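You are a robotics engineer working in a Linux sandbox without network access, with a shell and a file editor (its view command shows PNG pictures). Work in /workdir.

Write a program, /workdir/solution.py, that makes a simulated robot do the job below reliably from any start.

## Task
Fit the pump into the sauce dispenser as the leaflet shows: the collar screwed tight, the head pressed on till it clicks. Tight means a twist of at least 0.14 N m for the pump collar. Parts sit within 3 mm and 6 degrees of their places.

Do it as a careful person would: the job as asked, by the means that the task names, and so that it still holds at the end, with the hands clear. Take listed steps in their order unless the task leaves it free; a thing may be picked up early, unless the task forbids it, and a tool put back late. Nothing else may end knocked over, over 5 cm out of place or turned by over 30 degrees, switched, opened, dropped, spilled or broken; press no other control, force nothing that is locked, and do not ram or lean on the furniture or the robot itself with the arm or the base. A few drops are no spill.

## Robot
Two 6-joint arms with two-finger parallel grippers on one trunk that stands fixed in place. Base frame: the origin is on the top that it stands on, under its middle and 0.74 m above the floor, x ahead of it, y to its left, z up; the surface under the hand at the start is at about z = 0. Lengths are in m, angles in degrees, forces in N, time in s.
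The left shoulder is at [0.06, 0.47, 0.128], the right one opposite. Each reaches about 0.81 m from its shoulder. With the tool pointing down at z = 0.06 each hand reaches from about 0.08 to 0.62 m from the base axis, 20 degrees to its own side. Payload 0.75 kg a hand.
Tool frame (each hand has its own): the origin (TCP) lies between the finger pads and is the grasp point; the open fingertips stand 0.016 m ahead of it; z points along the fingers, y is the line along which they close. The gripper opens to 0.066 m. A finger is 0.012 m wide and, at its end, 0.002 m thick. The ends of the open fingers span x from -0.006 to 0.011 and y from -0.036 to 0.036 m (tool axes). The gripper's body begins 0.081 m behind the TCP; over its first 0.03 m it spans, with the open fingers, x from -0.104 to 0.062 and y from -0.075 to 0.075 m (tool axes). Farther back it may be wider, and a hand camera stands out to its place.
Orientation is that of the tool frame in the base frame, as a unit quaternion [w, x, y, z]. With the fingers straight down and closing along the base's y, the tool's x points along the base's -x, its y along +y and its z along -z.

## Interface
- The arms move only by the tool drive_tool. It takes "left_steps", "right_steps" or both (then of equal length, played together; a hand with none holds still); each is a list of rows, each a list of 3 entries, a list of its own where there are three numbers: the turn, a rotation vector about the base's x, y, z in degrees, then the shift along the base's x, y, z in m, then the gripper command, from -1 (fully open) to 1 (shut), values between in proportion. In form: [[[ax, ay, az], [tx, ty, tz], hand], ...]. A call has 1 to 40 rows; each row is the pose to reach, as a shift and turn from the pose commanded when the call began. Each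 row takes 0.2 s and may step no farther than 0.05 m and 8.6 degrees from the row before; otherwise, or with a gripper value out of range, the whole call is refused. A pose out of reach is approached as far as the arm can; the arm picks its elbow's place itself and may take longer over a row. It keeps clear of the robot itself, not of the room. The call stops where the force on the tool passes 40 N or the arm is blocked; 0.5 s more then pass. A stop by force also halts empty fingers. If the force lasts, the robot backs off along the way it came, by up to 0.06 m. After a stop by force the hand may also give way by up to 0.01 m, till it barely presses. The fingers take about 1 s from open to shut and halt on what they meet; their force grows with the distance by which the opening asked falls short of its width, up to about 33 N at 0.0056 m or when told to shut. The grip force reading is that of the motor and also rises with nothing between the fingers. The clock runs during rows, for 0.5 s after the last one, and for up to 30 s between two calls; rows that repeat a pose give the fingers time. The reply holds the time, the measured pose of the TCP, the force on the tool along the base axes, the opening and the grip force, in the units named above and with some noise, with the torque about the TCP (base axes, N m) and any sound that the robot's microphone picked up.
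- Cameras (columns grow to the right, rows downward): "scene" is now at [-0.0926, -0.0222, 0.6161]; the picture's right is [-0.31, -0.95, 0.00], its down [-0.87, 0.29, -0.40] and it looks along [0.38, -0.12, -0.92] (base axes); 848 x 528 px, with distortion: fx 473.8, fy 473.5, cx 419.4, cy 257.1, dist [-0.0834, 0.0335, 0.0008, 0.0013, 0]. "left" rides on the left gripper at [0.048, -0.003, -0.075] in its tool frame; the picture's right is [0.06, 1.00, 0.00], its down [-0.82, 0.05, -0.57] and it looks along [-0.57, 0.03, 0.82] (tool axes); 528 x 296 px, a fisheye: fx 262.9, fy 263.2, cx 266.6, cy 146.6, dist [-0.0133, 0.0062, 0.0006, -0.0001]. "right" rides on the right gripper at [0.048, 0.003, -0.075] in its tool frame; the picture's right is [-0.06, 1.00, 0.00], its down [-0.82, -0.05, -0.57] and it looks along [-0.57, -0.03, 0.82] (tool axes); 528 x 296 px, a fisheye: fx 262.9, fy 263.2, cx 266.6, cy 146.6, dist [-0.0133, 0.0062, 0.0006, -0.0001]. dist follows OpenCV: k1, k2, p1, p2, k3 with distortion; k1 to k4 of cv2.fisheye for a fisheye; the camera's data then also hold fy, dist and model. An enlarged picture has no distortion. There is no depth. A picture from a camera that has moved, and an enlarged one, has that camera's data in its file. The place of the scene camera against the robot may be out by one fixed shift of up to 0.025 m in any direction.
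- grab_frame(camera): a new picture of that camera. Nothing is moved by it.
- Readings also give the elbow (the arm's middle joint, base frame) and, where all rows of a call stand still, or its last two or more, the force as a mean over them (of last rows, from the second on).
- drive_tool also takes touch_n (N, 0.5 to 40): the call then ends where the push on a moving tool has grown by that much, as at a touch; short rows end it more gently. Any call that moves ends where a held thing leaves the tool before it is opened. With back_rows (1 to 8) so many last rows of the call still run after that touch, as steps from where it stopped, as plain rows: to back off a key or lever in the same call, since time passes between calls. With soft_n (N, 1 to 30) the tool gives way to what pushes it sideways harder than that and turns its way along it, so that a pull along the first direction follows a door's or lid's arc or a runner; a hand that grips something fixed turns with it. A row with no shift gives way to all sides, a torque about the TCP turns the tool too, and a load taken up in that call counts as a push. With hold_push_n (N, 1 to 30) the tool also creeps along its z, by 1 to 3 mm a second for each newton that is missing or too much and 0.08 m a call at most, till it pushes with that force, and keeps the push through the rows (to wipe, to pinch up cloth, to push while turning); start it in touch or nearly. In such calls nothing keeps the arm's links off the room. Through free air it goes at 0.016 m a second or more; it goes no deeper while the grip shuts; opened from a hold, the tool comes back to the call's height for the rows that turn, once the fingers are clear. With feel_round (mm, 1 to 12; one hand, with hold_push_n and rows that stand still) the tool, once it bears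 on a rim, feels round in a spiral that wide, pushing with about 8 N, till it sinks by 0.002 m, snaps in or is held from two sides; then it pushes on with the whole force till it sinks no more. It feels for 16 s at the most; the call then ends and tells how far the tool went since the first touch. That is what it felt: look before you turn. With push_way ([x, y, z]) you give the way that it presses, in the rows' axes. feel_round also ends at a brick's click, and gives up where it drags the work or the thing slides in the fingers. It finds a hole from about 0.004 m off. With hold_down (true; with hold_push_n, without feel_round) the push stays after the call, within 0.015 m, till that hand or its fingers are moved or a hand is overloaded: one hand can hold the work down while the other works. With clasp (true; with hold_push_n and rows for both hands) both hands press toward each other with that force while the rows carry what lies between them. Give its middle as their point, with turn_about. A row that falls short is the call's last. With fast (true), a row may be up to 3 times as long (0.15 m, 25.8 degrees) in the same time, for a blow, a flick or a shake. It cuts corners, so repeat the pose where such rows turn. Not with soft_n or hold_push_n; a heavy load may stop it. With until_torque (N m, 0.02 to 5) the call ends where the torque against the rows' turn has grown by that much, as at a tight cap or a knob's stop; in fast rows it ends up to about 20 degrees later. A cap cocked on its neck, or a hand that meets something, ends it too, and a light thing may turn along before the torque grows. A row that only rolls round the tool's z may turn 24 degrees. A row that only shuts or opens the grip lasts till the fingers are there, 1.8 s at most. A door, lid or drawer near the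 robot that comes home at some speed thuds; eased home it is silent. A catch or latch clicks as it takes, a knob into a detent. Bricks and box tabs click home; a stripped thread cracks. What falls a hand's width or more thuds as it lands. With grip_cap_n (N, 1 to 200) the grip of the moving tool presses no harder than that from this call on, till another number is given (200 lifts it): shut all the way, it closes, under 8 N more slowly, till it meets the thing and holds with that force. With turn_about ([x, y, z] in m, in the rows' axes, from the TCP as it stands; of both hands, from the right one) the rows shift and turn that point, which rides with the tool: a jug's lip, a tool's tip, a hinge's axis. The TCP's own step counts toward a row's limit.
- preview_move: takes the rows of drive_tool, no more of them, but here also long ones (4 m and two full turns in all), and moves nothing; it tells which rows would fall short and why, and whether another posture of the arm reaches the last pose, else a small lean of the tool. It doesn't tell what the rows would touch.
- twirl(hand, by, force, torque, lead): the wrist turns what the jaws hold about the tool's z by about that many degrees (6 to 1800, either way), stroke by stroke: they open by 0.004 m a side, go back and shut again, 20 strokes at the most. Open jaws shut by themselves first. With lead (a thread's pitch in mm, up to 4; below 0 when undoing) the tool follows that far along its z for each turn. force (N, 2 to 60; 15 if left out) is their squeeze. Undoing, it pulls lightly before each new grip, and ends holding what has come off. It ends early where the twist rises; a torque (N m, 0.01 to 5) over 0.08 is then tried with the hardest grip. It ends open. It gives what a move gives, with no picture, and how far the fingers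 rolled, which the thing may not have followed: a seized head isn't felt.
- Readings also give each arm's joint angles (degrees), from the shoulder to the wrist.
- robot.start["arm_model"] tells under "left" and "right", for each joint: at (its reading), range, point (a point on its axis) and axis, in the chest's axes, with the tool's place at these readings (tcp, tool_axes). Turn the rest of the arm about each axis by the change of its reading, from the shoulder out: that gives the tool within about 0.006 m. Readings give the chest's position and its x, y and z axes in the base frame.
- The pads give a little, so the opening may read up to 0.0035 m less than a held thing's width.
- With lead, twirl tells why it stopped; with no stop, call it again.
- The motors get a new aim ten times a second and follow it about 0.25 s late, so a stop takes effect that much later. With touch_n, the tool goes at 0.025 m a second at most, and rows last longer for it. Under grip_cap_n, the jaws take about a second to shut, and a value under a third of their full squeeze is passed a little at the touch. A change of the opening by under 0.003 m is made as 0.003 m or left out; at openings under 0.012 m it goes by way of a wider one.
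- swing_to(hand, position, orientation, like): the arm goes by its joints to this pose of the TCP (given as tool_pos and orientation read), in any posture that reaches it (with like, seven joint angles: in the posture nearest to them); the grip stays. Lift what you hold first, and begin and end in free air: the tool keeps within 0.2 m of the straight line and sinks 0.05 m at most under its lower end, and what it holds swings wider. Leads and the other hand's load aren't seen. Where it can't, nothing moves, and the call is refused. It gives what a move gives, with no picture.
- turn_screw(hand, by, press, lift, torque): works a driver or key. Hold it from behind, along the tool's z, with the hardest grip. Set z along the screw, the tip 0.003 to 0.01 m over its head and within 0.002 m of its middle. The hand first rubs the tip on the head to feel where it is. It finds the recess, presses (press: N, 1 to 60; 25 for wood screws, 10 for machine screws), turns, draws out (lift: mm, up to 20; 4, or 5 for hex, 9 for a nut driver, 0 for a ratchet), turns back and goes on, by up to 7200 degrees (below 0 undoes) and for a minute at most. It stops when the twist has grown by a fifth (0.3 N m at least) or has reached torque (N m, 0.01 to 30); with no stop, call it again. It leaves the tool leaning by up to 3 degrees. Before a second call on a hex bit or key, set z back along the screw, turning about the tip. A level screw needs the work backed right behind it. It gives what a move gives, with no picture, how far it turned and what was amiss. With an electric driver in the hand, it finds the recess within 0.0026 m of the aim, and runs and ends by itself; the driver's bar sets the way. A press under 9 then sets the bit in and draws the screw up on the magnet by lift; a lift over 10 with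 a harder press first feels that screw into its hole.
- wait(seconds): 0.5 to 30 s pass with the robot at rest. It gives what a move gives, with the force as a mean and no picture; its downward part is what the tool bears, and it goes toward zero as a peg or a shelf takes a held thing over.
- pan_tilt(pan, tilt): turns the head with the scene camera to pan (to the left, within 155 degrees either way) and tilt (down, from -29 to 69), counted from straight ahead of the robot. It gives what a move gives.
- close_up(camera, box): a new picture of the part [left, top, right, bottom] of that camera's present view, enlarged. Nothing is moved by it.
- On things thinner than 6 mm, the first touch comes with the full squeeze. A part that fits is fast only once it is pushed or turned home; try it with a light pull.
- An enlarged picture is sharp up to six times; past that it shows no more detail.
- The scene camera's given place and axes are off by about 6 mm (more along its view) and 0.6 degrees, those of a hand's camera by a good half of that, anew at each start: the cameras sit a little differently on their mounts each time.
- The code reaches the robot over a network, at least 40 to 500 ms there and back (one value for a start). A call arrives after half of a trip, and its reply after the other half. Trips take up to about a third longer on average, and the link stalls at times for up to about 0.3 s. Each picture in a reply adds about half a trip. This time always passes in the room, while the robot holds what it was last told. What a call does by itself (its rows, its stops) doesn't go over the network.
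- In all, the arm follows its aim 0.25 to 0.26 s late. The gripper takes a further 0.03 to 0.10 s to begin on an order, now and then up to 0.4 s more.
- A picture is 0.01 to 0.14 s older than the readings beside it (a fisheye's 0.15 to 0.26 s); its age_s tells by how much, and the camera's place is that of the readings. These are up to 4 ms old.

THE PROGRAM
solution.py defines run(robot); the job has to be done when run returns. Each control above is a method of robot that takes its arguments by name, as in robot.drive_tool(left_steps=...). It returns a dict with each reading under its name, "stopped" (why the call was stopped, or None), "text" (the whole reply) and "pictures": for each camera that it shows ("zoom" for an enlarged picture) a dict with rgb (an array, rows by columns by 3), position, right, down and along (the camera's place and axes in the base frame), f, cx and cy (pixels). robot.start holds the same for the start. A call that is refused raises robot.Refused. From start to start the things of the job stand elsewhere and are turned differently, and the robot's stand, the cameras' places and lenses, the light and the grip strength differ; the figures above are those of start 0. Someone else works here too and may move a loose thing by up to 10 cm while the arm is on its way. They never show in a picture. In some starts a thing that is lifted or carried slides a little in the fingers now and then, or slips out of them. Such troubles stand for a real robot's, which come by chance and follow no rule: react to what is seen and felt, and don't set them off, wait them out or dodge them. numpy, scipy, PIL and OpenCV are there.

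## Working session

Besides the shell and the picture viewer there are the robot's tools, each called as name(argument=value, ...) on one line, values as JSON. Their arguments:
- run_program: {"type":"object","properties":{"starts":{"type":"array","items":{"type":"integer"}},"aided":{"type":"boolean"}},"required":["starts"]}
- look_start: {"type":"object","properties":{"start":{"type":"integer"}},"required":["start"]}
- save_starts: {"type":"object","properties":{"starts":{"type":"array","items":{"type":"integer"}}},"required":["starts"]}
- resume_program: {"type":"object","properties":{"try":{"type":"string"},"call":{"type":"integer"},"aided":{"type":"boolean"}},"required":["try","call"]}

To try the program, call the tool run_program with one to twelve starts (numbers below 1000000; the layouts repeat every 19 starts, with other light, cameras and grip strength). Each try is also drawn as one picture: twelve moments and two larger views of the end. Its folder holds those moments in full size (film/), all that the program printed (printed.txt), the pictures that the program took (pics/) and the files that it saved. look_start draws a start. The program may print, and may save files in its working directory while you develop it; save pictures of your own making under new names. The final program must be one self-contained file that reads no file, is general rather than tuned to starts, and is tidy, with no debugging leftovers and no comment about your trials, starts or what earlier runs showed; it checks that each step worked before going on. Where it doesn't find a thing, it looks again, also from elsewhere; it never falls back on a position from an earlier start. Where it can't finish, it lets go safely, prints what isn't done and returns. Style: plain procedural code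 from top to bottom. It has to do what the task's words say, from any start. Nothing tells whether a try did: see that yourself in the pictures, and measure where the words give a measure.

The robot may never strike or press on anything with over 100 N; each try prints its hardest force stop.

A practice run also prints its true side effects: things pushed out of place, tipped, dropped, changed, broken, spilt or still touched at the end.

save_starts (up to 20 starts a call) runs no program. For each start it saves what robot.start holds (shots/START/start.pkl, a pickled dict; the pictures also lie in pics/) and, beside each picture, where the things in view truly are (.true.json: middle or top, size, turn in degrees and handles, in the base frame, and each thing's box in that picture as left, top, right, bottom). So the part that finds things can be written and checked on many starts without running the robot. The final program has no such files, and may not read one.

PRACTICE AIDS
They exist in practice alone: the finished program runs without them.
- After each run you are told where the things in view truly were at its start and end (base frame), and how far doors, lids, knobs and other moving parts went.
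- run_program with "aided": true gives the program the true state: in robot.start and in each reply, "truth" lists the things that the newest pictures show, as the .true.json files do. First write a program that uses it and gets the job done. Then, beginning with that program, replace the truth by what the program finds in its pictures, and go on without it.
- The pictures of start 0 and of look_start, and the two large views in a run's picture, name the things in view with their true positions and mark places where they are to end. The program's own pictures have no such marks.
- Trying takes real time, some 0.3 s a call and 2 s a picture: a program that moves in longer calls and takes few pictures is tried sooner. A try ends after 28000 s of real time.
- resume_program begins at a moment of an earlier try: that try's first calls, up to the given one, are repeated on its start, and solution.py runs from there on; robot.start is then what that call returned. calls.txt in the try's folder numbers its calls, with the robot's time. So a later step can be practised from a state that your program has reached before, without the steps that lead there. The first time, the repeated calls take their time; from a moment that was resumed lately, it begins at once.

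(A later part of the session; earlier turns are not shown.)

```bash
cd /workdir && cat src/e_plan.py src/g_run.py src/z_debug.py dev/d3.py dev/lg.sh dev/tr.sh
```

```text
# ---------------------------------------------------------------- planning
# height: where the pads cross the part's axis; depth: how far along the tool that point lies; width: the
# part's width there; pitch: the tool's liked lean from the part's axis; steepest: the most lean with which
# the hand's camera sees the dispenser. The rest are heights of the part's foot over the table: where it
# clears the dispenser, where it is centred by sight, where it is let go, and where it sits.

WAYS = {
    "barrel": dict(height=106, depth=9.5, width=32, pitch=23, steepest=48,
                   clear=136, centred=(84,), release=30, seat=28),
    "spring": dict(height=30, depth=9, width=20, pitch=25, steepest=68,
                   clear=154, centred=(146,), release=123, seat=76),
    "plunger": dict(height=39, depth=8, width=13, pitch=25, steepest=68,
                    clear=154, centred=(146,), release=119, seat=116),
    "collar": dict(height=24, depth=5, width=53, pitch=25, steepest=58,
                   clear=191, centred=(183, 146, 134), release=118, seat=115),
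    "head": dict(height=13.5, depth=8, width=34, pitch=20, steepest=48,
                 clear=195, centred=(187, 179), release=164.5, seat=164.5),
}
PITCHES = (0, 12, 24, 32, 39, 45, 55, 65)
THREAD, COLLAR_HOME = 3, 105.7   # mm: the collar's way in a turn, and the height of its foot when tight


def grasp_for(name, heading, pitch):
    """The tool's pose on a part, in the part's frame."""
    way, rotation = WAYS[name], tool_rotation(heading, pitch)
    pad = [0 if name == "collar" else 2.5, 0, way["depth"]]
    return frame((UP * way["height"] - rotation @ pad) * MM, rotation)


def on_dispenser(height, yaw=0):
    """The pose of a part on the dispenser's axis, with its foot so many mm over the table."""
    return things["dispenser"] @ spin(yaw) @ rise(height * MM)


def shunned(hand, q):
    """A cost for postures near those in which the present step has met with trouble."""
    return 6 * sum(hand == other and np.abs(q - bad).max() < 30 for other, bad in now["troubles"])


def strain(hand, poses, around, width, margin=0.0):
    """How ill a run of tool poses suits the arm: 0 and up, infinite where it can't be done."""
    cost, last = 0, None
    for T in poses:
        q = joints_for(hand, T)
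        if q is None or (last is not None and np.abs(q - last).max() > 70):
            return np.inf
        gap = clearance(hand, q, around, width) - margin
        if gap < 0.002:
            return np.inf
        cost = max(cost, (max(0, 0.03 - gap) / 0.012) ** 2 + (max(0, 55 - q[2]) / 15) ** 2
                   + (max(0, 32 - q[4]) / 9) ** 2 + (q[3] / 70) ** 2 + (q[5] / 130) ** 4 + shunned(hand, q))
        last = q
    return cost


def pick_poses(T):
    """For a grasp pose T: the tool's poses to look from, to grip at and to lift to."""
    return [T @ rise(-0.055), T, rise(0.045) @ T]


def place_poses(name, hand, yaw, grasp):
    """The tool's poses to look from, far enough back to see the dispenser's top, to enter at and to let go at."""
    way = WAYS[name]
    entry = on_dispenser(way["clear"], yaw) @ grasp
    end = on_dispenser(way["release"], yaw) @ grasp
    eye, along, back = (entry @ now["mount"][hand])[:3, 3], entry[:3, 2], unit(entry[:3, 0] * [1, 1, 0])
    beyond = (things["dispenser"][:3, 3] - eye - along * (0.102 - eye[2]) / along[2]) @ back
    return [frame(max(0.045, beyond + 0.02) * back + 0.005 * UP) @ entry, entry, end]


def best_seat(name, hand, grasp, around):
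    """The least strain with which the hand sets the part in, and the part's turn on the dispenser for it."""
    if angle_between(grasp[:3, 2], -UP) > WAYS[name]["steepest"]:
        return np.inf, 0
    return min((strain(hand, place_poses(name, hand, yaw, grasp), around, WAYS[name]["width"] * MM + 0.012), yaw)
               for yaw in ([0] if name == "head" else range(0, 360, 15)))


def best_grip(name, T):
    """The hand and the grasp for a part at T: one that serves to set it in if there is any, or else to move it."""
    around, found = obstacles(name), []
    for hand, pitch in product(HANDS, PITCHES):
        lean = (abs(pitch - WAYS[name]["pitch"]) / 20) ** 2
        common = None if name == "head" else best_seat(name, hand, grasp_for(name, 0, pitch), around)[0]
        for heading in range(0, 360, 15):
            if name == "head" and abs(np.cos(np.radians(heading))) > 0.75:
                continue
            grasp = grasp_for(name, heading, pitch)
            cost = lean + strain(hand, pick_poses(T @ grasp), around, OPEN)
            if cost < np.inf:
                seating = best_seat(name, hand, grasp, around)[0] if common is None else common
                found.append((cost + min(seating, 50), hand, grasp))
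    need(found, f"neither hand can take the {name}")
    plans = [plan[1:] for plan in sorted(found, key=lambda plan: plan[0])[:30]]
    return next(((hand, grasp) for hand, grasp in plans if within_reach(hand, T @ grasp)), plans[0])


def free_places(hand, grasp):
    """Upright poses on the table round the dispenser at which the hand can leave a part, the best first."""
    around, found = obstacles(), []
    middle = things["dispenser"][:3, 3] if "dispenser" in things else [0.25, 0, 0]
    for distance, direction in product((0.17, 0.23, 0.3), range(0, 360, 20)):
        place = middle + rz(direction) @ [distance, 0, 0]
        room = min(distance_to(shape, apply(back, [place + 0.02 * UP]) / MM)[0] for shape, back in around)
        for yaw in range(0, 360, 30) if room > 60 and -0.1 < place[0] < 0.5 and abs(place[1]) < 0.4 else ():
            T = frame(place, rz(yaw))
            cost = strain(hand, pick_poses(T @ grasp), around, OPEN) + 10 * distance + 10 * abs(place[1]) + 200 / room
            if cost < np.inf:
                found.append((cost, T))
    return [T for _, T in sorted(found, key=lambda place: place[0])]


def stroke_plans():
    """Ways to turn the collar, the best first, as (cost, hand, the tool's pitch, its first heading, the arc)."""
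    around, found = obstacles(), []
    headings = np.arange(720, 0, -10)
    for hand, pitch in product(HANDS, (0, 8, 15, 22, 30, 40)):
        free = {}
        for heading in headings[:36]:
            T = things["dispenser"] @ fitted["collar"] @ grasp_for("collar", heading, pitch)
            q, over = joints_for(hand, T), joints_for(hand, rise(0.05) @ T)
            if q is not None and over is not None and over[2] > 32 and abs(q[5]) < 150 and 20 < q[4] < 119:
                if clearance(hand, q, around, fingertips=False) > 0.015:
                    free[heading % 360] = shunned(hand, over)
        run = 0
        for heading in headings:
            run = (run + 1) * (heading % 360 in free)
            if run > 6:
                arc = 10 * (run - 1)
                cost = 600 / arc + pitch / 6 + (hand != now["hand"]) / 2 + free[(heading + arc) % 360]
                found.append((cost, hand, pitch, heading + arc, arc))
    return sorted(found)


# ------------------------------------------------------------------ the job

def begin(robot):
    """Take in the first readings, and lift the hands over everything on the table."""
    for record in (now, things, fitted, held):
        record.clear()
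    pictures = robot.start["pictures"]
    now.update(robot=robot, read={}, grip=dict.fromkeys(HANDS, -1.0), skew=dict.fromkeys(HANDS, np.eye(4)),
               scene_error=np.eye(4), scene_stated=stated_pose(pictures["scene"]), checked=set(), hand="left",
               touched=set(), troubles=[], goal=(None, None))
    take_readings(robot.start)
    now["aim"] = {hand: turn(rotvec(now["read"][hand][:3, :3].round())) for hand in HANDS}
    now["ordered"] = {hand: wrist_solution(hand, now["read"][hand]) for hand in HANDS}
    now["mount"] = {hand: inv(now["read"][hand]) @ stated_pose(pictures[hand]) for hand in HANDS}


def calibrate():
    """Check the three cameras against the robot's own body, and clear the scene camera's view."""
    for hand in HANDS:
        calibrated = calibrate_mount(hand)
        park(hand)
        need(calibrated or calibrate_mount(hand), f"the {hand} camera does not show the fingers")
    take_readings(now["robot"].pan_tilt(pan=0, tilt=69))
    whole_scene()
    need(calibrate_scene(), "the scene camera does not show the foot of its mast")


def back_off():
    """After trouble: get the working hand free. It keeps a part that it holds, unless that is down on its seat."""
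    hand = now["hand"]
    now["checked"].discard(hand)
    if not holding():
        set_grip(hand, OPEN)
    elif "dispenser" in things:
        sideways, up, _, _ = offset(held_pose(), WAYS[held["name"]]["seat"])
        if sideways < 12 and up < 8:
            leave(held["name"])
    if tool_pose(hand)[2, 3] < 0.25:
        lift(hand)


def attempt(step, *arguments):
    """Carry out a step, beginning it again after trouble; True if it has worked."""
    now["troubles"].clear()
    for _ in range(6):
        try:
            step(*arguments)
            return True
        except (RuntimeError, now["robot"].Refused) as trouble:
            print(f"Trouble: {trouble}.")
            now["troubles"].append(now["goal"])
            back_off()
    return False


def run(robot):
    begin(robot)
    steps = [("checking the cameras", calibrate),
             ("putting the barrel in", fit_part, "barrel"),
             ("putting the spring in", fit_part, "spring"),
             ("putting the plunger in", fit_part, "plunger"),
             ("putting the collar on", fit_part, "collar"),
             ("screwing the collar tight", screw_collar),
             ("pressing the head on", fit_head)]
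    while steps and attempt(*steps[0][1:]):
        steps.pop(0)
    attempt(set_down)
    for hand in HANDS:
        park(hand)
    if steps:
        print("Not done: " + ", ".join(step[0] for step in steps) + ".")
    else:
        print("The pump is fitted: the collar is tight and the head has clicked on.")


# ---- development hooks
import json, pickle, time, traceback
from PIL import Image
np.set_printoptions(precision=4,suppress=True,linewidth=200)
DBG={'n':0,'t0':time.time()}
_print=print
_log=open('log.txt','a')
def print(*a,**k):
    _print(*a,**k,file=_log); _log.flush()
    if a and isinstance(a[0],str) and a[0].startswith(DBG.get('echo',('Not done','The pump','Trouble'))): _print(*a)
def label(model):
    return '+'.join(next((k for k,v in SHAPES.items() if v is s),'other')[:4] for s,_ in model)
def mmv(v): return np.round(np.array(v)*1e3,1).tolist()
_match=match
def match(model,T,picture,span,doubt,blockers=()):
    t=time.process_time(); U,q=_match(model,T,picture,span,doubt,blockers)
    if picture is not None:
        DBG['n']+=1
        pickle.dump(dict(jpg=cv2.imencode('.jpg',picture['rgb'],[1,95])[1],model=model,T=T,U=U,q=q,span=span,doubt=doubt,blockers=blockers,name=label(model),cam={k:picture[k] for k in('T','f','cx','cy','camera')}),open('ov_%03d.pkl'%DBG['n'],'wb'))
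    print('    m#%d'%DBG['n'],picture and picture['camera'],label(model),'q %.2f'%q,'d',mmv(U[:3,3]-T[:3,3]),'rot',rotvec(U[:3,:3]@T[:3,:3].T).round(1).tolist(),'t=%.0f'%now['reply']['time'],'(%.1fs)'%(time.process_time()-t))
    return U,q
class Spy:
    def __init__(s,r): s.r=r; s.start=r.start; s.Refused=r.Refused; s.n=0
    def __getattr__(s,k):
        def f(**kw):
            s.n+=1; r=getattr(s.r,k)(**kw)
            if r.get('truth'): DBG['truth']=r['truth']
            with open('calls.pkl','ab') as out: pickle.dump((s.n,k,kw,{a:b for a,b in r.items() if a!='pictures'}),out)
            extra={a:b for a,b in r.items() if a not in s.start and a not in('truth',) and 'joints allow' not in a and 'of its own' not in a and 'mean force' not in a and a!='stops so far' and k!='preview_move'}
            if extra or r.get('stopped'): print('  call',s.n,k,r.get('stopped'),extra)
            return r
        return f
def truth(name):
    for t in DBG.get('truth') or ():
        if name in t['name']: return [t[k] for k in('centre','yaw','tilt','foot_top_z')]
def traced(name,after=None,before=False):
    f=globals()[name]
    def g(*a,**k):
        args=[x for x in a if isinstance(x,(str,int,float))]
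        if before: print('>',name,args,'call',now['robot'].n,'t=%.0f real=%.0f'%(now['reply']['time'],time.time()-DBG['t0']))
        r=f(*a,**k)
        if after: print('  <',name,args,after(r,*a))
        return r
    globals()[name]=g
def state(hand):
    r=now['reply']; return 'p %s F %s tw %.3f w %.1f/%.0f q6 %.0f'%(mmv(tool_pose(hand)[:3,3]),r[hand+'_contact_force'],twist(hand),opening(hand)*1e3,r[hand+'_finger_force'],r[hand+'_joint angles'][-1])
def rel(T):
    D=inv(things['dispenser'])@T; return 'rel %s tilt %s yaw %.1f'%(mmv(D[:3,3]),np.degrees(D[:2,2]).round(1),bearing(D[:,0]))
def snapshot():
    pickle.dump(dict(now={k:v for k,v in now.items() if k not in('robot','reply')},things=things,fitted=fitted,held=held,start=now['robot'].start),open('state_%d.pkl'%now['robot'].n,'wb'))
    return ''
for n in ('fit_part','screw_collar','fit_head','take','bring','set_down','check_hand','back_off','find_label','press','right_head','let_go','inspect','sink'): traced(n,before=True)
traced('survey',lambda r:{k:mmv(v[:3,3])+[round(bearing(v[:,0]))] for k,v in things.items()})
traced('attempt',lambda r,*a:(r,snapshot()))
traced('best_grip',lambda r,n,T:(r[0],round(angle_between(r[1][:3,2],-UP)),joints_for(r[0],T@r[1]).round().tolist()))
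traced('within_reach',lambda r,*a:r)
traced('stroke_plans',lambda r:r[:1])
traced('see_dispenser',lambda r,h,s:(rel(held_pose()) if held else '')+' skew %s %s '%(mmv(now['skew'][h][:3,3]),rotvec(now['skew'][h][:3,:3]).round(1))+state(h)+(' TRUTH %s'%truth(held['name']) if held and DBG.get('truth') else ''))
traced('lower',lambda r,h,T:'err %s '%mmv(tool_pose(h)[:3,3]-T[:3,3])+state(h))
traced('see_part',lambda r,h,n,z:(None if r is None else rel(r),truth(n)))
traced('close_in',lambda r,n,h,g,T:'err %s %s '%(mmv((inv(tool_pose(h))@r@g)[:3,3]),rotvec((inv(tool_pose(h))@r@g)[:3,:3]).round(1))+state(h))
traced('roll',lambda r,h,a:state(h)); traced('bear_down',lambda r,h,*a:state(h)+' lean %s'%np.degrees(tool_pose(h)[:2,2]).round(1))
traced('read_label',lambda r,p:(r,bearing(things['dispenser'][:,0])))
_travel=travel
def travel(h,T):
    r=_travel(h,T)
    if not r: print('  travel FAILED',h,mmv(T[:3,3]),state(h))
    return r
_run=run
def run(robot):
    try: _run(Spy(robot))
    except Exception as e: print(traceback.format_exc()); _print("CRASH",repr(e))
    print('end real=%.0f'%(time.time()-DBG['t0']),'calls',now['robot'].n,'t',now['reply']['time'])
def resume(robot,path):
    S=pickle.load(open(path,'rb')); robot=Spy(robot); first=robot.start; robot.start=S['start']
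    now.update(S['now'],robot=robot); things.update(S['things']); fitted.update(S['fitted']); held.update(S['held']); take_readings(first)
    return robot


_take=take
def take(name):
    _take(name)
    if name=='spring' and 'planted' not in DBG:
        e=DBG['planted']=[5,-5,0,4,-4,0][int(now['robot'].start['pictures']['scene']['rgb'].sum())%6]
        ray=unit(apply(held['pose'],0.03*UP)-now['mount'][held['hand']][:3,3]); held['pose']=frame(e*MM*ray)@held['pose']; print('PLANTED',e); _print('PLANTED',e)
def _run(robot):
    begin(robot)
    for s in ((calibrate,),(fit_part,'barrel'),(fit_part,'spring')): _print(attempt(*s),end=' ')
#!/bin/bash
# lg.sh run from-pattern nlines [m]
f=/workdir/runs/$1/log.txt; n=$(grep -n -m1 -F "$2" $f | cut -d: -f1)
tail -n +${n:-1} $f | { if [ "$4" = m ]; then cat; else grep -v "m#"; fi; } | sed "s/np.float64//g; s/'//g; s/  */ /g; s/, /,/g" | cut -c1-${W:-250} | head -${3:-60}
#!/bin/bash
# tr.sh run before after : context round each Trouble
grep -n -B${2:-10} -A${3:-3} "^Trouble" /workdir/runs/$1/log.txt | sed "s/np.float64//g; s/'//g; s/  */ /g; s/, /,/g" | cut -c1-${W:-210}
```

```bash
cd /workdir && cat runs/044_start26/printed.txt | head -30; W=230 dev/lg.sh 044_start26 "> fit_part ['spring']" 70 m
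```

```text
True True PLANTED 0
Trouble: the spring sits amiss.
Trouble: the spring is not where it was.
Trouble: the spring is not where it was.
Trouble: the hand can't get to the spring.
Trouble: the spring is not where it was.
Trouble: the hand can't get to the spring.
False > fit_part [spring] call 62 t=88 real=200
 m#25 scene leaf q 0.77 d [1.2,0.5,-1.1] rot [0.1,0.0,-0.0] t=94 (0.2s)
 m#26 scene disp+barr q 0.74 d [0.3,-0.1,-0.4] rot [-0.8,-0.6,-0.0] t=94 (0.6s)
 m#27 scene bloc q 0.98 d [1.9,1.2,-3.0] rot [-0.8,-0.5,-0.0] t=94 (0.4s)
 m#28 scene coll q 0.74 d [-6.7,2.2,6.4] rot [-0.8,-0.5,0.0] t=94 (0.4s)
 m#29 scene head q 0.80 d [-1.4,0.6,2.2] rot [-0.8,-0.7,-0.0] t=94 (0.4s)
 m#30 scene plun q 0.73 d [1.7,0.7,-2.4] rot [-0.8,-0.2,-0.0] t=94 (0.4s)
 m#31 scene spri q 0.64 d [1.0,0.6,-1.4] rot [-0.6,-0.1,0.0] t=94 (0.3s)
 < survey [] {leaflet: [578.5,298.9,0.0,-83],dispenser: [368.3,36.2,0.0,173],block: [296.2,236.9,0.0,87],collar: [541.2,-206.1,0.0,0],head: [299.8,-148.5,0.0,-119],plunger: [293.8,177.8,26.0,87],spring: [296.0,237.5,26.0,88]}
> bring [spring] call 71 t=94 real=222
> take [spring] call 71 t=94 real=222
 < within_reach [left] True
 < best_grip [spring] (left,24,[-38.0,-10.0,138.0,-24.0,30.0,42.0])
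> check_hand [left] call 72 t=94 real=225
 m#32 left spri q 0.54 d [4.0,-0.6,-1.9] rot [0.0,0.1,0.0] t=106 (0.4s)
 m#33 left spri q 0.49 d [1.1,1.0,0.1] rot [-0.1,-0.0,0.0] t=109 (0.3s)
 m#34 left spri q 0.47 d [0.9,0.0,0.4] rot [0.2,0.5,-0.1] t=112 (0.2s)
 m#35 left spri q 0.46 d [-0.3,-0.0,0.1] rot [0.1,0.2,-0.0] t=114 (0.2s)
 < close_in [spring,left] err [-0.0,-0.8,-0.6] [0.1 0.3 0.1] p [302.4,239.2,63.3] F [-5.8,4.0,1.4] tw 0.088 w 18.3/33 q6 -44
 m#36 left spri q 0.51 d [0.7,0.7,0.0] rot [0.6,0.4,-0.0] t=118 (0.2s)
PLANTED 0
 m#37 left spri q 0.46 d [0.1,0.0,-0.3] rot [0.5,0.0,0.0] t=121 (0.2s)
 m#38 left disp+barr q 0.78 d [-0.5,0.9,0.3] rot [0.5,0.3,-0.1] t=121 (1.1s)
 < see_dispenser [left,0.025] rel [30.4,-31.7,152.4] tilt [0.3 0.8] yaw -75.1 skew [0.7,3.9,5.4] [-2.7 1.1 1.8] p [340.6,71.7,191.1] F [-5.8,9.1,-4.3] tw 0.010 w 18.3/33 q6 4 TRUTH [[0.34,0.071,0.174],-81.0,1,[0.153,0.194]]
 m#39 left spri q 0.45 d [0.2,-0.3,-0.2] rot [-0.0,0.3,0.0] t=133 (0.2s)
 m#40 left disp+barr q 0.61 d [0.4,0.1,-0.2] rot [-0.3,-0.2,0.3] t=133 (0.4s)
 < see_dispenser [left,0.005] rel [0.3,0.7,147.0] tilt [-0.3 0.3] yaw -75.4 skew [-0.2,3.4,5.6] [-2.6 1.4 2.1] p [367.1,36.2,185.6] F [-4.6,8.6,-1.7] tw -0.002 w 18.3/32 q6 3 TRUTH [[0.366,0.036,0.167],-81.0,1,[0.147,0.188]]
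 m#41 left spri q 0.46 d [0.4,-0.4,-0.5] rot [0.3,-0.0,0.0] t=135 (0.2s)
 m#42 left disp+barr q 0.61 d [0.4,-0.5,0.3] rot [-0.1,-0.1,0.1] t=135 (0.5s)
 < see_dispenser [left,0.005] rel [0.2,-0.1,144.4] tilt [-0. 0.3] yaw -75.0 skew [0.2,3.4,5.7] [-2.6 1.5 2.2] p [367.2,37.1,183.0] F [9.3,-13.6,2.1] tw 0.005 w 18.3/33 q6 4 TRUTH [[0.366,0.037,0.165],-81.0,1,[0.145,0.185]]
> sink [spring,285] call 98 t=135 real=285
 < bear_down [left,(0.005)] p [367.4,37.0,180.0] F [7.5,-12.1,3.1] tw 0.007 w 18.3/33 q6 4 lean [ 15.6 -19.4]
 < bear_down [left,(0.005)] p [366.2,37.3,173.1] F [-2.7,2.5,0.0] tw -0.073 w 18.3/32 q6 4 lean [ 15.3 -19.4]
 < bear_down [left,(0.005)] p [366.9,37.3,166.4] F [0.1,-1.8,3.8] tw -0.036 w 18.3/33 q6 4 lean [ 15.4 -19.6]
 < bear_down [left,(0.004770108499997289)] p [366.8,37.7,159.3] F [1.0,-2.4,3.4] tw 0.058 w 18.3/33 q6 3 lean [ 15.2 -19.5]
 < lower [left] err [-0.6,0.5,-2.3] p [366.8,37.7,159.3] F [1.0,-2.4,3.4] tw 0.058 w 18.3/33 q6 3
 m#43 left spri q 0.49 d [0.7,-0.3,-0.7] rot [0.2,-0.0,-0.0] t=143 (0.2s)
 m#44 left disp+barr q 0.60 d [0.1,0.8,-0.1] rot [0.3,0.2,-0.0] t=143 (0.5s)
 < see_dispenser [left,0.005] rel [1.0,-0.6,120.6] tilt [0.1 0.1] yaw -75.3 skew [0.6,2.9,5.4] [-2.6 1.1 2.1] p [366.2,37.8,159.4] F [1.0,-2.4,3.4] tw 0.058 w 18.3/33 q6 3 TRUTH [[0.366,0.037,0.141],-81.0,1,[0.121,0.162]]
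> let_go [left,spring] call 103 t=143 real=300
> inspect [spring,False] call 106 t=149 real=307
 m#45 left disp+barr q 0.74 d [-4.2,-1.6,-1.8] rot [-0.5,0.2,-1.6] t=150 (0.9s)
 < see_dispenser [left,0.03] skew [-1.9,4.9,4.0] [-3.4 1.4 0.7] p [355.7,51.9,224.0] F [-8.9,12.6,-6.8] tw -0.040 w 65.9/0 q6 12
 m#46 left spri q 0.52 d [-0.1,0.2,-3.7] rot [-0.3,-0.1,0.0] t=150 (0.1s)
 < see_part [left,spring] (rel [0.1,-0.2,72.3] tilt [ 0.1 -0.3] yaw 0.0,[[0.366,0.038,0.096],-89.0,0,[0.076,0.116]])
Trouble: the spring sits amiss.
> back_off [] call 109 t=150 real=313
> fit_part [spring] call 111 t=155 real=317
 m#47 scene leaf q 0.77 d [1.2,0.5,-1.1] rot [0.1,0.0,0.0] t=159 (0.3s)
 m#48 scene disp+barr q 0.74 d [0.3,0.0,-0.4] rot [-0.8,-0.6,0.0] t=159 (0.8s)
 m#49 scene bloc q 0.98 d [2.5,1.7,-3.0] rot [-0.8,-0.5,-0.0] t=159 (0.4s)
 m#50 scene coll q 0.74 d [-6.7,2.1,6.3] rot [-0.8,-0.5,0.0] t=159 (0.4s)
 m#51 scene head q 0.80 d [-1.5,0.5,2.2] rot [-0.8,-0.7,-0.0] t=159 (0.4s)
 m#52 scene plun q 0.73 d [1.9,1.1,-2.1] rot [-0.8,-0.2,-0.0] t=159 (0.5s)
 m#53 scene spri q 0.00 d [0.0,0.0,0.0] rot [0.0,0.0,0.0] t=159 (0.0s)
 m#54 scene spri q 0.20 d [14.9,27.4,-1.1] rot [-0.1,1.0,0.0] t=159 (0.4s)
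 m#55 scene spri q 0.18 d [15.3,9.4,0.1] rot [-0.1,0.9,0.0] t=159 (0.5s)
 m#56 scene spri q 0.76 d [-12.8,-18.7,-0.1] rot [4.5,-1.2,-2.9] t=159 (0.3s)
 m#57 scene spri q 0.46 d [-17.2,-18.3,-0.0] rot [4.5,-1.5,3.9] t=159 (0.3s)
 m#58 scene spri q 0.29 d [14.6,19.6,0.4] rot [-0.0,1.3,-2.0] t=159 (0.4s)
 m#59 scene spri q 0.14 d [-0.1,0.3,0.1] rot [0.0,-0.0,0.0] t=159 (0.3s)
 m#60 scene spri q 0.18 d [3.3,0.1,0.4] rot [-0.0,-0.0,-0.0] t=159 (0.4s)
 < survey [] {leaflet: [578.5,298.9,0.0,-83],dispenser: [368.3,36.2,0.0,173],block: [296.7,237.5,0.0,87],collar: [541.2,-206.1,0.0,0],head: [299.8,-148.5,0.0,-119],plunger: [294.2,178.3,26.0,87],spring: [-172.8,75.6,10.0,-106]}
> bring [spring] call 127 t=159 real=355
> take [spring] call 127 t=159 real=355
 < within_reach [right] False
 < within_reach [right] False
 < within_reach [right] False
 < within_reach [right] False
 < within_reach [right] False
```

```bash
cd /workdir && dev/tr.sh 044_start23 14 14
```

```text
41- < bear_down [right,(0.005)] p [319.1,-123.2,196.2] F [-0.7,1.3,9.3] tw -0.030 w 30.9/26 q6 -1 lean [16.7 20.2]
42- < bear_down [right,(0.005)] p [318.1,-123.3,188.0] F [-2.2,-0.4,4.1] tw -0.144 w 30.9/26 q6 -0 lean [16.6 19.8]
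43- < bear_down [right,(0.005)] p [317.3,-122.8,180.9] F [-2.9,2.9,6.6] tw -0.065 w 30.9/26 q6 -1 lean [16.6 20. ]
44- < bear_down [right,(0.005)] p [317.4,-121.8,180.5] F [-4.0,3.7,15.1] tw 0.054 w 30.9/26 q6 -2 lean [16.9 20.6]
45- < bear_down [right,(0.005)] p [317.3,-121.8,180.2] F [-10.1,-3.2,11.7] tw -0.077 w 30.9/26 q6 -1 lean [17. 20.6]
46- < bear_down [right,(0.005)] p [317.3,-121.0,179.7] F [-18.1,-8.5,12.2] tw 0.123 w 30.9/27 q6 -1 lean [16.7 20.3]
47- < bear_down [right,(0.005)] p [317.2,-120.5,178.8] F [-15.7,-2.4,21.6] tw 0.156 w 30.9/26 q6 -1 lean [16.6 20.4]
48- < bear_down [right,(-0.007258313557763018)] p [318.5,-124.4,179.2] F [-10.5,1.9,-2.1] tw -0.231 w 30.9/26 q6 0 lean [16.2 19.3]
49- < lower [right] err [-3.8,1.4,31.1] p [318.5,-124.4,179.2] F [-10.5,1.9,-2.1] tw -0.231 w 30.9/26 q6 0
50- m#25 right barr q 0.49 d [-2.3,-1.2,1.0] rot [-0.4,1.0,0.0] t=86 (0.4s)
51- m#26 right disp q 0.48 d [-1.2,1.0,1.3] rot [0.3,0.2,0.1] t=86 (0.3s)
52- < see_dispenser [right,0.005] rel [3.3,6.5,60.8] tilt [-0.2 -2.1] yaw -150.8 skew [3.9,9.0,-1.0] [ 3.3 0.8 -1.3] p [318.9,-124.3,177.9] F [-10.5,1.9,-2.1] tw -0.231 w 30.9/26 q6 0 TRUTH [[0.323,-0.125,0.117
53- m#27 right barr q 0.14 d [-1.8,0.4,-5.1] rot [-0.3,0.7,-0.0] t=94 (0.5s)
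54- m#28 right barr q 0.18 d [-5.5,5.1,-8.1] rot [-0.2,4.4,-0.0] t=94 (0.6s)
55:Trouble: the barrel does not show clearly in the fingers.
56-> back_off [] call 74 t=94 real=227
57-> fit_part [barrel] call 75 t=97 real=232
58- m#29 scene leaf q 0.73 d [-2.9,-0.9,2.9] rot [1.1,-0.0,0.0] t=100 (0.2s)
59- m#30 scene disp q 0.86 d [-1.4,0.4,2.0] rot [0.2,-0.5,0.0] t=100 (0.5s)
60- m#31 scene bloc q 0.98 d [-1.7,-0.9,2.5] rot [0.2,-0.6,-0.0] t=100 (0.4s)
61- m#32 scene coll q 0.84 d [-1.9,1.0,4.3] rot [0.3,-0.3,0.0] t=100 (0.4s)
62- m#33 scene head q 0.84 d [-0.8,0.6,1.2] rot [-0.2,-0.8,-0.0] t=100 (0.3s)
63- m#34 scene plun q 0.73 d [-0.9,-0.3,1.2] rot [0.1,-0.1,0.0] t=100 (0.4s)
64- m#35 scene spri q 0.67 d [-0.0,-0.0,0.0] rot [-0.2,-0.2,0.0] t=100 (0.3s)
65- < survey [] {leaflet: [521.7,219.5,0.0,-89],dispenser: [323.5,-124.5,0.0,126],block: [294.5,213.6,0.0,-84],collar: [162.5,-136.8,0.0,0],head: [322.3,-314.3,0.0,88],plunger: [300.7,153.5,26.0,-84],spring: [2
66-> bring [barrel] call 84 t=100 real=256
67- m#36 right barr q 0.48 d [-10.4,-1.3,-6.4] rot [-1.0,7.1,-0.5] t=108 (0.4s)
68- m#37 right disp q 0.88 d [9.5,-10.6,3.2] rot [-2.2,-3.5,-0.4] t=108 (0.5s)
69- < see_dispenser [right,0.025] rel [22.2,58.3,133.6] tilt [-6. -8.3] yaw -179.8 skew [1.4,4.2,2.1] [-0.7 0.3 -0.2] p [281.7,-141.1,254.0] F [0.1,0.6,3.8] tw -0.032 w 30.7/26 q6 46 TRUTH [[0.271,-0.141,0.189]
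```

```bash
cd /workdir && W=260 dev/lg.sh 044_start23 "> take ['barrel']" 75 m
```

```text
> take [barrel] call 16 t=9 real=47
 < within_reach [right] True
 < best_grip [barrel] (right,24,[79.0,3.0,112.0,-2.0,41.0,6.0])
> check_hand [right] call 17 t=9 real=54
 m#12 right disp q 0.87 d [5.9,-5.3,0.7] rot [-1.0,-0.8,-0.4] t=23 (0.7s)
 < see_dispenser [right,0.03] skew [1.2,1.5,0.9] [-1.3 -0.3 -0.2] p [292.7,-171.7,266.4] F [-0.1,-0.6,4.1] tw -0.028 w 66.0/0 q6 -10
 m#13 right barr q 0.71 d [-0.7,3.1,2.4] rot [0.8,0.1,0.0] t=27 (0.7s)
 m#14 right barr q 0.66 d [-0.8,-0.3,0.0] rot [-0.1,0.1,0.0] t=32 (0.8s)
 m#15 right barr q 0.65 d [-0.3,0.2,-0.1] rot [0.0,0.0,0.0] t=36 (0.7s)
 < close_in [barrel,right] err [2.2,0.9,1.5] [-0.2 0.3 -0.3] p [147.2,-46.6,120.3] F [1.3,2.5,-0.3] tw -0.048 w 30.9/26 q6 8
 m#16 right barr q 0.59 d [0.3,-0.3,0.3] rot [0.0,0.3,0.0] t=41 (0.6s)
 m#17 right barr q 0.45 d [-0.3,-0.3,-0.6] rot [-0.7,0.6,0.0] t=44 (0.4s)
 m#18 right disp q 0.90 d [0.2,7.9,-1.0] rot [2.8,2.2,0.4] t=44 (0.5s)
 < see_dispenser [right,0.025] rel [-10.2,47.1,142.6] tilt [ 3.5 -0.9] yaw -150.5 skew [2.2,12.7,-1.9] [ 1.9 0.7 -1.2] p [287.4,-154.4,260.6] F [6.3,9.7,4.7] tw 0.028 w 30.9/26 q6 4 TRUTH [[0.296,-0.159,0.197],-153.0,1,[0.141,0.253]]
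 m#19 right barr q 0.48 d [-1.1,-1.0,0.1] rot [-0.4,0.6,0.0] t=54 (0.4s)
 m#20 right disp q 0.42 d [-3.8,4.4,0.3] rot [0.1,0.3,0.4] t=54 (0.3s)
 < see_dispenser [right,0.005] rel [-3.6,0.4,83.8] tilt [-0.1 -0.2] yaw -150.4 skew [3.7,8.0,-2.5] [ 2.4 0.5 -1. ] p [324.5,-128.5,202.0] F [-7.0,-5.2,0.0] tw -0.015 w 30.9/25 q6 -0 TRUTH [[0.33,-0.127,0.138],-153.0,4,[0.081,0.195]]
 m#21 right barr q 0.49 d [-1.2,-1.4,0.1] rot [-0.7,0.6,0.0] t=62 (0.5s)
 m#22 right disp q 0.43 d [-0.0,0.7,0.6] rot [0.7,0.4,-0.0] t=62 (0.3s)
 < see_dispenser [right,0.005] rel [1.3,2.6,84.6] tilt [ 0.7 -1.1] yaw -150.0 skew [3.5,10.0,-1.7] [ 3. 0.8 -1.3] p [320.3,-123.4,202.7] F [8.4,9.0,1.8] tw -0.009 w 30.9/26 q6 0 TRUTH [[0.327,-0.124,0.139],-153.0,4,[0.082,0.197]]
 m#23 right barr q 0.48 d [0.1,-0.1,-0.1] rot [-0.2,-0.1,-0.0] t=70 (0.6s)
 m#24 right disp q 0.44 d [-0.3,-0.1,-0.5] rot [-0.2,0.0,0.0] t=70 (0.3s)
 < see_dispenser [right,0.005] rel [0.0,-0.8,86.5] tilt [-0. 0.3] yaw -149.9 skew [3.6,9.4,-2.3] [ 2.9 0.7 -1.2] p [322.4,-125.8,204.6] F [8.7,9.0,2.4] tw -0.059 w 30.9/26 q6 -1 TRUTH [[0.329,-0.124,0.141],-153.0,5,[0.083,0.198]]
> sink [barrel,210] call 57 t=70 real=173
 < bear_down [right,(0.005)] p [320.4,-125.6,198.6] F [-2.0,-3.1,-0.3] tw -0.025 w 30.9/26 q6 -1 lean [16.8 19.7]
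 < bear_down [right,(0.005)] p [319.1,-123.2,196.2] F [-0.7,1.3,9.3] tw -0.030 w 30.9/26 q6 -1 lean [16.7 20.2]
 < bear_down [right,(0.005)] p [318.1,-123.3,188.0] F [-2.2,-0.4,4.1] tw -0.144 w 30.9/26 q6 -0 lean [16.6 19.8]
 < bear_down [right,(0.005)] p [317.3,-122.8,180.9] F [-2.9,2.9,6.6] tw -0.065 w 30.9/26 q6 -1 lean [16.6 20. ]
 < bear_down [right,(0.005)] p [317.4,-121.8,180.5] F [-4.0,3.7,15.1] tw 0.054 w 30.9/26 q6 -2 lean [16.9 20.6]
 < bear_down [right,(0.005)] p [317.3,-121.8,180.2] F [-10.1,-3.2,11.7] tw -0.077 w 30.9/26 q6 -1 lean [17. 20.6]
 < bear_down [right,(0.005)] p [317.3,-121.0,179.7] F [-18.1,-8.5,12.2] tw 0.123 w 30.9/27 q6 -1 lean [16.7 20.3]
 < bear_down [right,(0.005)] p [317.2,-120.5,178.8] F [-15.7,-2.4,21.6] tw 0.156 w 30.9/26 q6 -1 lean [16.6 20.4]
 < bear_down [right,(-0.007258313557763018)] p [318.5,-124.4,179.2] F [-10.5,1.9,-2.1] tw -0.231 w 30.9/26 q6 0 lean [16.2 19.3]
 < lower [right] err [-3.8,1.4,31.1] p [318.5,-124.4,179.2] F [-10.5,1.9,-2.1] tw -0.231 w 30.9/26 q6 0
 m#25 right barr q 0.49 d [-2.3,-1.2,1.0] rot [-0.4,1.0,0.0] t=86 (0.4s)
 m#26 right disp q 0.48 d [-1.2,1.0,1.3] rot [0.3,0.2,0.1] t=86 (0.3s)
 < see_dispenser [right,0.005] rel [3.3,6.5,60.8] tilt [-0.2 -2.1] yaw -150.8 skew [3.9,9.0,-1.0] [ 3.3 0.8 -1.3] p [318.9,-124.3,177.9] F [-10.5,1.9,-2.1] tw -0.231 w 30.9/26 q6 0 TRUTH [[0.323,-0.125,0.117],-154.0,5,[0.059,0.175]]
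 m#27 right barr q 0.14 d [-1.8,0.4,-5.1] rot [-0.3,0.7,-0.0] t=94 (0.5s)
 m#28 right barr q 0.18 d [-5.5,5.1,-8.1] rot [-0.2,4.4,-0.0] t=94 (0.6s)
Trouble: the barrel does not show clearly in the fingers.
> back_off [] call 74 t=94 real=227
> fit_part [barrel] call 75 t=97 real=232
 m#29 scene leaf q 0.73 d [-2.9,-0.9,2.9] rot [1.1,-0.0,0.0] t=100 (0.2s)
 m#30 scene disp q 0.86 d [-1.4,0.4,2.0] rot [0.2,-0.5,0.0] t=100 (0.5s)
 m#31 scene bloc q 0.98 d [-1.7,-0.9,2.5] rot [0.2,-0.6,-0.0] t=100 (0.4s)
 m#32 scene coll q 0.84 d [-1.9,1.0,4.3] rot [0.3,-0.3,0.0] t=100 (0.4s)
 m#33 scene head q 0.84 d [-0.8,0.6,1.2] rot [-0.2,-0.8,-0.0] t=100 (0.3s)
 m#34 scene plun q 0.73 d [-0.9,-0.3,1.2] rot [0.1,-0.1,0.0] t=100 (0.4s)
 m#35 scene spri q 0.67 d [-0.0,-0.0,0.0] rot [-0.2,-0.2,0.0] t=100 (0.3s)
 < survey [] {leaflet: [521.7,219.5,0.0,-89],dispenser: [323.5,-124.5,0.0,126],block: [294.5,213.6,0.0,-84],collar: [162.5,-136.8,0.0,0],head: [322.3,-314.3,0.0,88],plunger: [300.7,153.5,26.0,-84],spring: [294.5,213.6,26.0,-84]}
> bring [barrel] call 84 t=100 real=256
 m#36 right barr q 0.48 d [-10.4,-1.3,-6.4] rot [-1.0,7.1,-0.5] t=108 (0.4s)
 m#37 right disp q 0.88 d [9.5,-10.6,3.2] rot [-2.2,-3.5,-0.4] t=108 (0.5s)
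 < see_dispenser [right,0.025] rel [22.2,58.3,133.6] tilt [-6. -8.3] yaw -179.8 skew [1.4,4.2,2.1] [-0.7 0.3 -0.2] p [281.7,-141.1,254.0] F [0.1,0.6,3.8] tw -0.032 w 30.7/26 q6 46 TRUTH [[0.271,-0.141,0.189],169.0,11,[0.13,0.248]]
 m#38 right barr q 0.58 d [1.2,-4.1,-2.6] rot [-2.0,-0.8,-0.0] t=119 (0.5s)
 m#39 right disp q 0.73 d [0.3,1.1,0.0] rot [-0.4,-0.4,0.2] t=119 (0.2s)
 < see_dispenser [right,0.005] rel [-5.0,1.9,80.8] tilt [ 1.6 -0.5] yaw 179.8 skew [3.8,2.6,2.3] [-1. 0.1 0.3] p [320.9,-126.9,205.3] F [-4.5,-8.9,-3.8] tw 0.004 w 30.4/26 q6 55 TRUTH [[0.323,-0.127,0.137],167.0,2,[0.08,0.194]]
 m#40 right barr q 0.59 d [0.0,-0.1,-0.0] rot [-0.0,-0.0,0.0] t=125 (0.4s)
 m#41 right disp q 0.76 d [-0.1,0.4,-0.2] rot [0.2,0.0,0.0] t=125 (0.2s)
 < see_dispenser [right,0.005] rel [-0.9,0.6,84.0] tilt [ 0.3 -0.4] yaw 179.7 skew [3.6,2.5,2.1] [-1. 0.2 0.2] p [321.0,-125.3,208.6] F [-4.7,-8.7,-4.4] tw 0.043 w 30.4/26 q6 55 TRUTH [[0.322,-0.124,0.14],167.0,1,[0.084,0.196]]
 m#42 right barr q 0.58 d [0.0,-0.0,0.0] rot [-0.0,-0.0,-0.0] t=127 (0.4s)
 m#43 right disp q 0.77 d [-0.1,-0.6,-0.1] rot [-0.2,0.0,-0.1] t=127 (0.2s)
 < see_dispenser [right,0.005] rel [0.5,-0.5,83.6] tilt [-0. 0.1] yaw -179.8 skew [3.6,2.5,2.1] [-1. 0. 0.3] p [320.7,-124.8,208.2] F [4.1,11.2,1.3] tw 0.077 w 30.4/26 q6 55 TRUTH [[0.322,-0.123,0.14],167.0,1,[0.083,0.196]]
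> sink [barrel,180] call 102 t=127 real=304
 < bear_down [right,(0.005)] p [320.5,-125.9,200.9] F [-1.8,-3.1,-0.3] tw 0.121 w 30.4/27 q6 55 lean [30.7 11.1]
 < bear_down [right,(0.005)] p [320.8,-125.2,196.2] F [-0.3,-0.2,5.0] tw -0.075 w 30.4/26 q6 56 lean [30.7 11.1]
 < bear_down [right,(0.005)] p [320.3,-125.0,189.0] F [1.3,1.5,4.4] tw -0.031 w 30.4/26 q6 57 lean [30.7 11.4]
 < bear_down [right,(0.005)] p [320.0,-125.5,183.9] F [1.5,1.8,4.6] tw -0.082 w 30.4/26 q6 58 lean [30.7 11.4]
 < bear_down [right,(0.005)] p [320.2,-125.3,177.9] F [1.2,0.6,5.3] tw -0.088 w 30.4/26 q6 59 lean [30.8 11.5]
 < bear_down [right,(0.005)] p [320.5,-125.1,170.1] F [0.3,0.0,4.9] tw -0.103 w 30.4/26 q6 60 lean [30.9 11.2]
 < bear_down [right,(0.005)] p [320.3,-124.7,162.0] F [-0.5,1.5,4.0] tw 0.038 w 30.4/26 q6 60 lean [30.7 11.2]
 < bear_down [right,(0.005)] p [320.5,-124.6,154.9] F [0.2,1.8,5.8] tw -0.133 w 30.4/26 q6 61 lean [30.7 11.2]
 < lower [right] err [-0.2,0.6,0.2] p [320.5,-124.6,154.9] F [0.2,1.8,5.8] tw -0.133 w 30.4/26 q6 61
 m#44 right barr q 0.53 d [0.3,-0.2,0.1] rot [-0.1,-0.4,0.0] t=140 (0.3s)
 m#45 right disp q 0.67 d [0.2,1.2,0.4] rot [0.0,-0.1,0.3] t=140 (0.2s)
```

```bash
cd /workdir && cat dev/ov.py && python3 -m dev.ov 2 700 044_start23 12 18 20 37
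```

```text
from dev.off import *
import cv2,glob
from PIL import Image,ImageDraw
ns=load_core(); globals().update(ns); np.set_printoptions(precision=2,suppress=True,linewidth=200)
def rec(run,n):
    d=pickle.load(open(f'runs/{run}/ov_{n:03d}.pkl','rb'))
    return d,add_gradients(dict(d['cam'],rgb=cv2.imdecode(d['jpg'],1)))
def draw(p,model,T,blockers=(),k=2,colour=(0,255,0),im=None,gamma=0.8):
    if im is None: im=cv2.resize((255*(p['rgb']/255.)**gamma).astype(np.uint8),None,fx=k,fy=k,interpolation=cv2.INTER_CUBIC)
    if model:
        for u in outline(model,T,p,blockers)[1]: cv2.circle(im,tuple(((u+.5)*k-.5).round().astype(int).tolist()),1,colour,-1)
    return im
def sheet(items,cols=3,size=520,out='pics/m.png'):
    ims=[(t,Image.fromarray(i)) for t,i in items]; rows=(len(ims)+cols-1)//cols
    h=min(size,max(int(size*i.height/i.width) for _,i in ims)); M=Image.new('RGB',(cols*size,rows*h))
    for k,(t,i) in enumerate(ims):
        s=min(size/i.width,h/i.height); i=i.resize((int(s*i.width),int(s*i.height)),Image.LANCZOS); ImageDraw.Draw(i).text((3,3),t,fill=(255,255,0)); M.paste(i,(k%cols*size,k//cols*h))
    M.save(out)
if __name__=='__main__':
    cols,size=int(sys.argv[1]),int(sys.argv[2]); items=[]
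    for a in sys.argv[3:]:
        if 'start' in a: run=a; continue
        if a[0]=='p':
            for f in sorted(glob.glob(f'runs/{run}/pics/{int(a[1:]):03d}_*.png')): items.append((f[5:],np.array(Image.open(f).convert('RGB'))))
            continue
        if a[0]=='f':
            f=sorted(glob.glob(f'runs/{run}/film/*'))[int(a[1:])]; items.append((f[5:],np.array(Image.open(f).convert('RGB')))); continue
        raw=a[0]=='r'; a=a.lstrip('r')
        for n in range(int(a.split('-')[0]),int(a.split('-')[-1])+1):
            d,p=rec(run,n); items.append(('%s #%d %s q=%.2f'%(run,n,d['name'],d['q']),draw(p,None if raw else d['model'],d['U'],d['blockers'])))
    sheet(items,cols,size)
```

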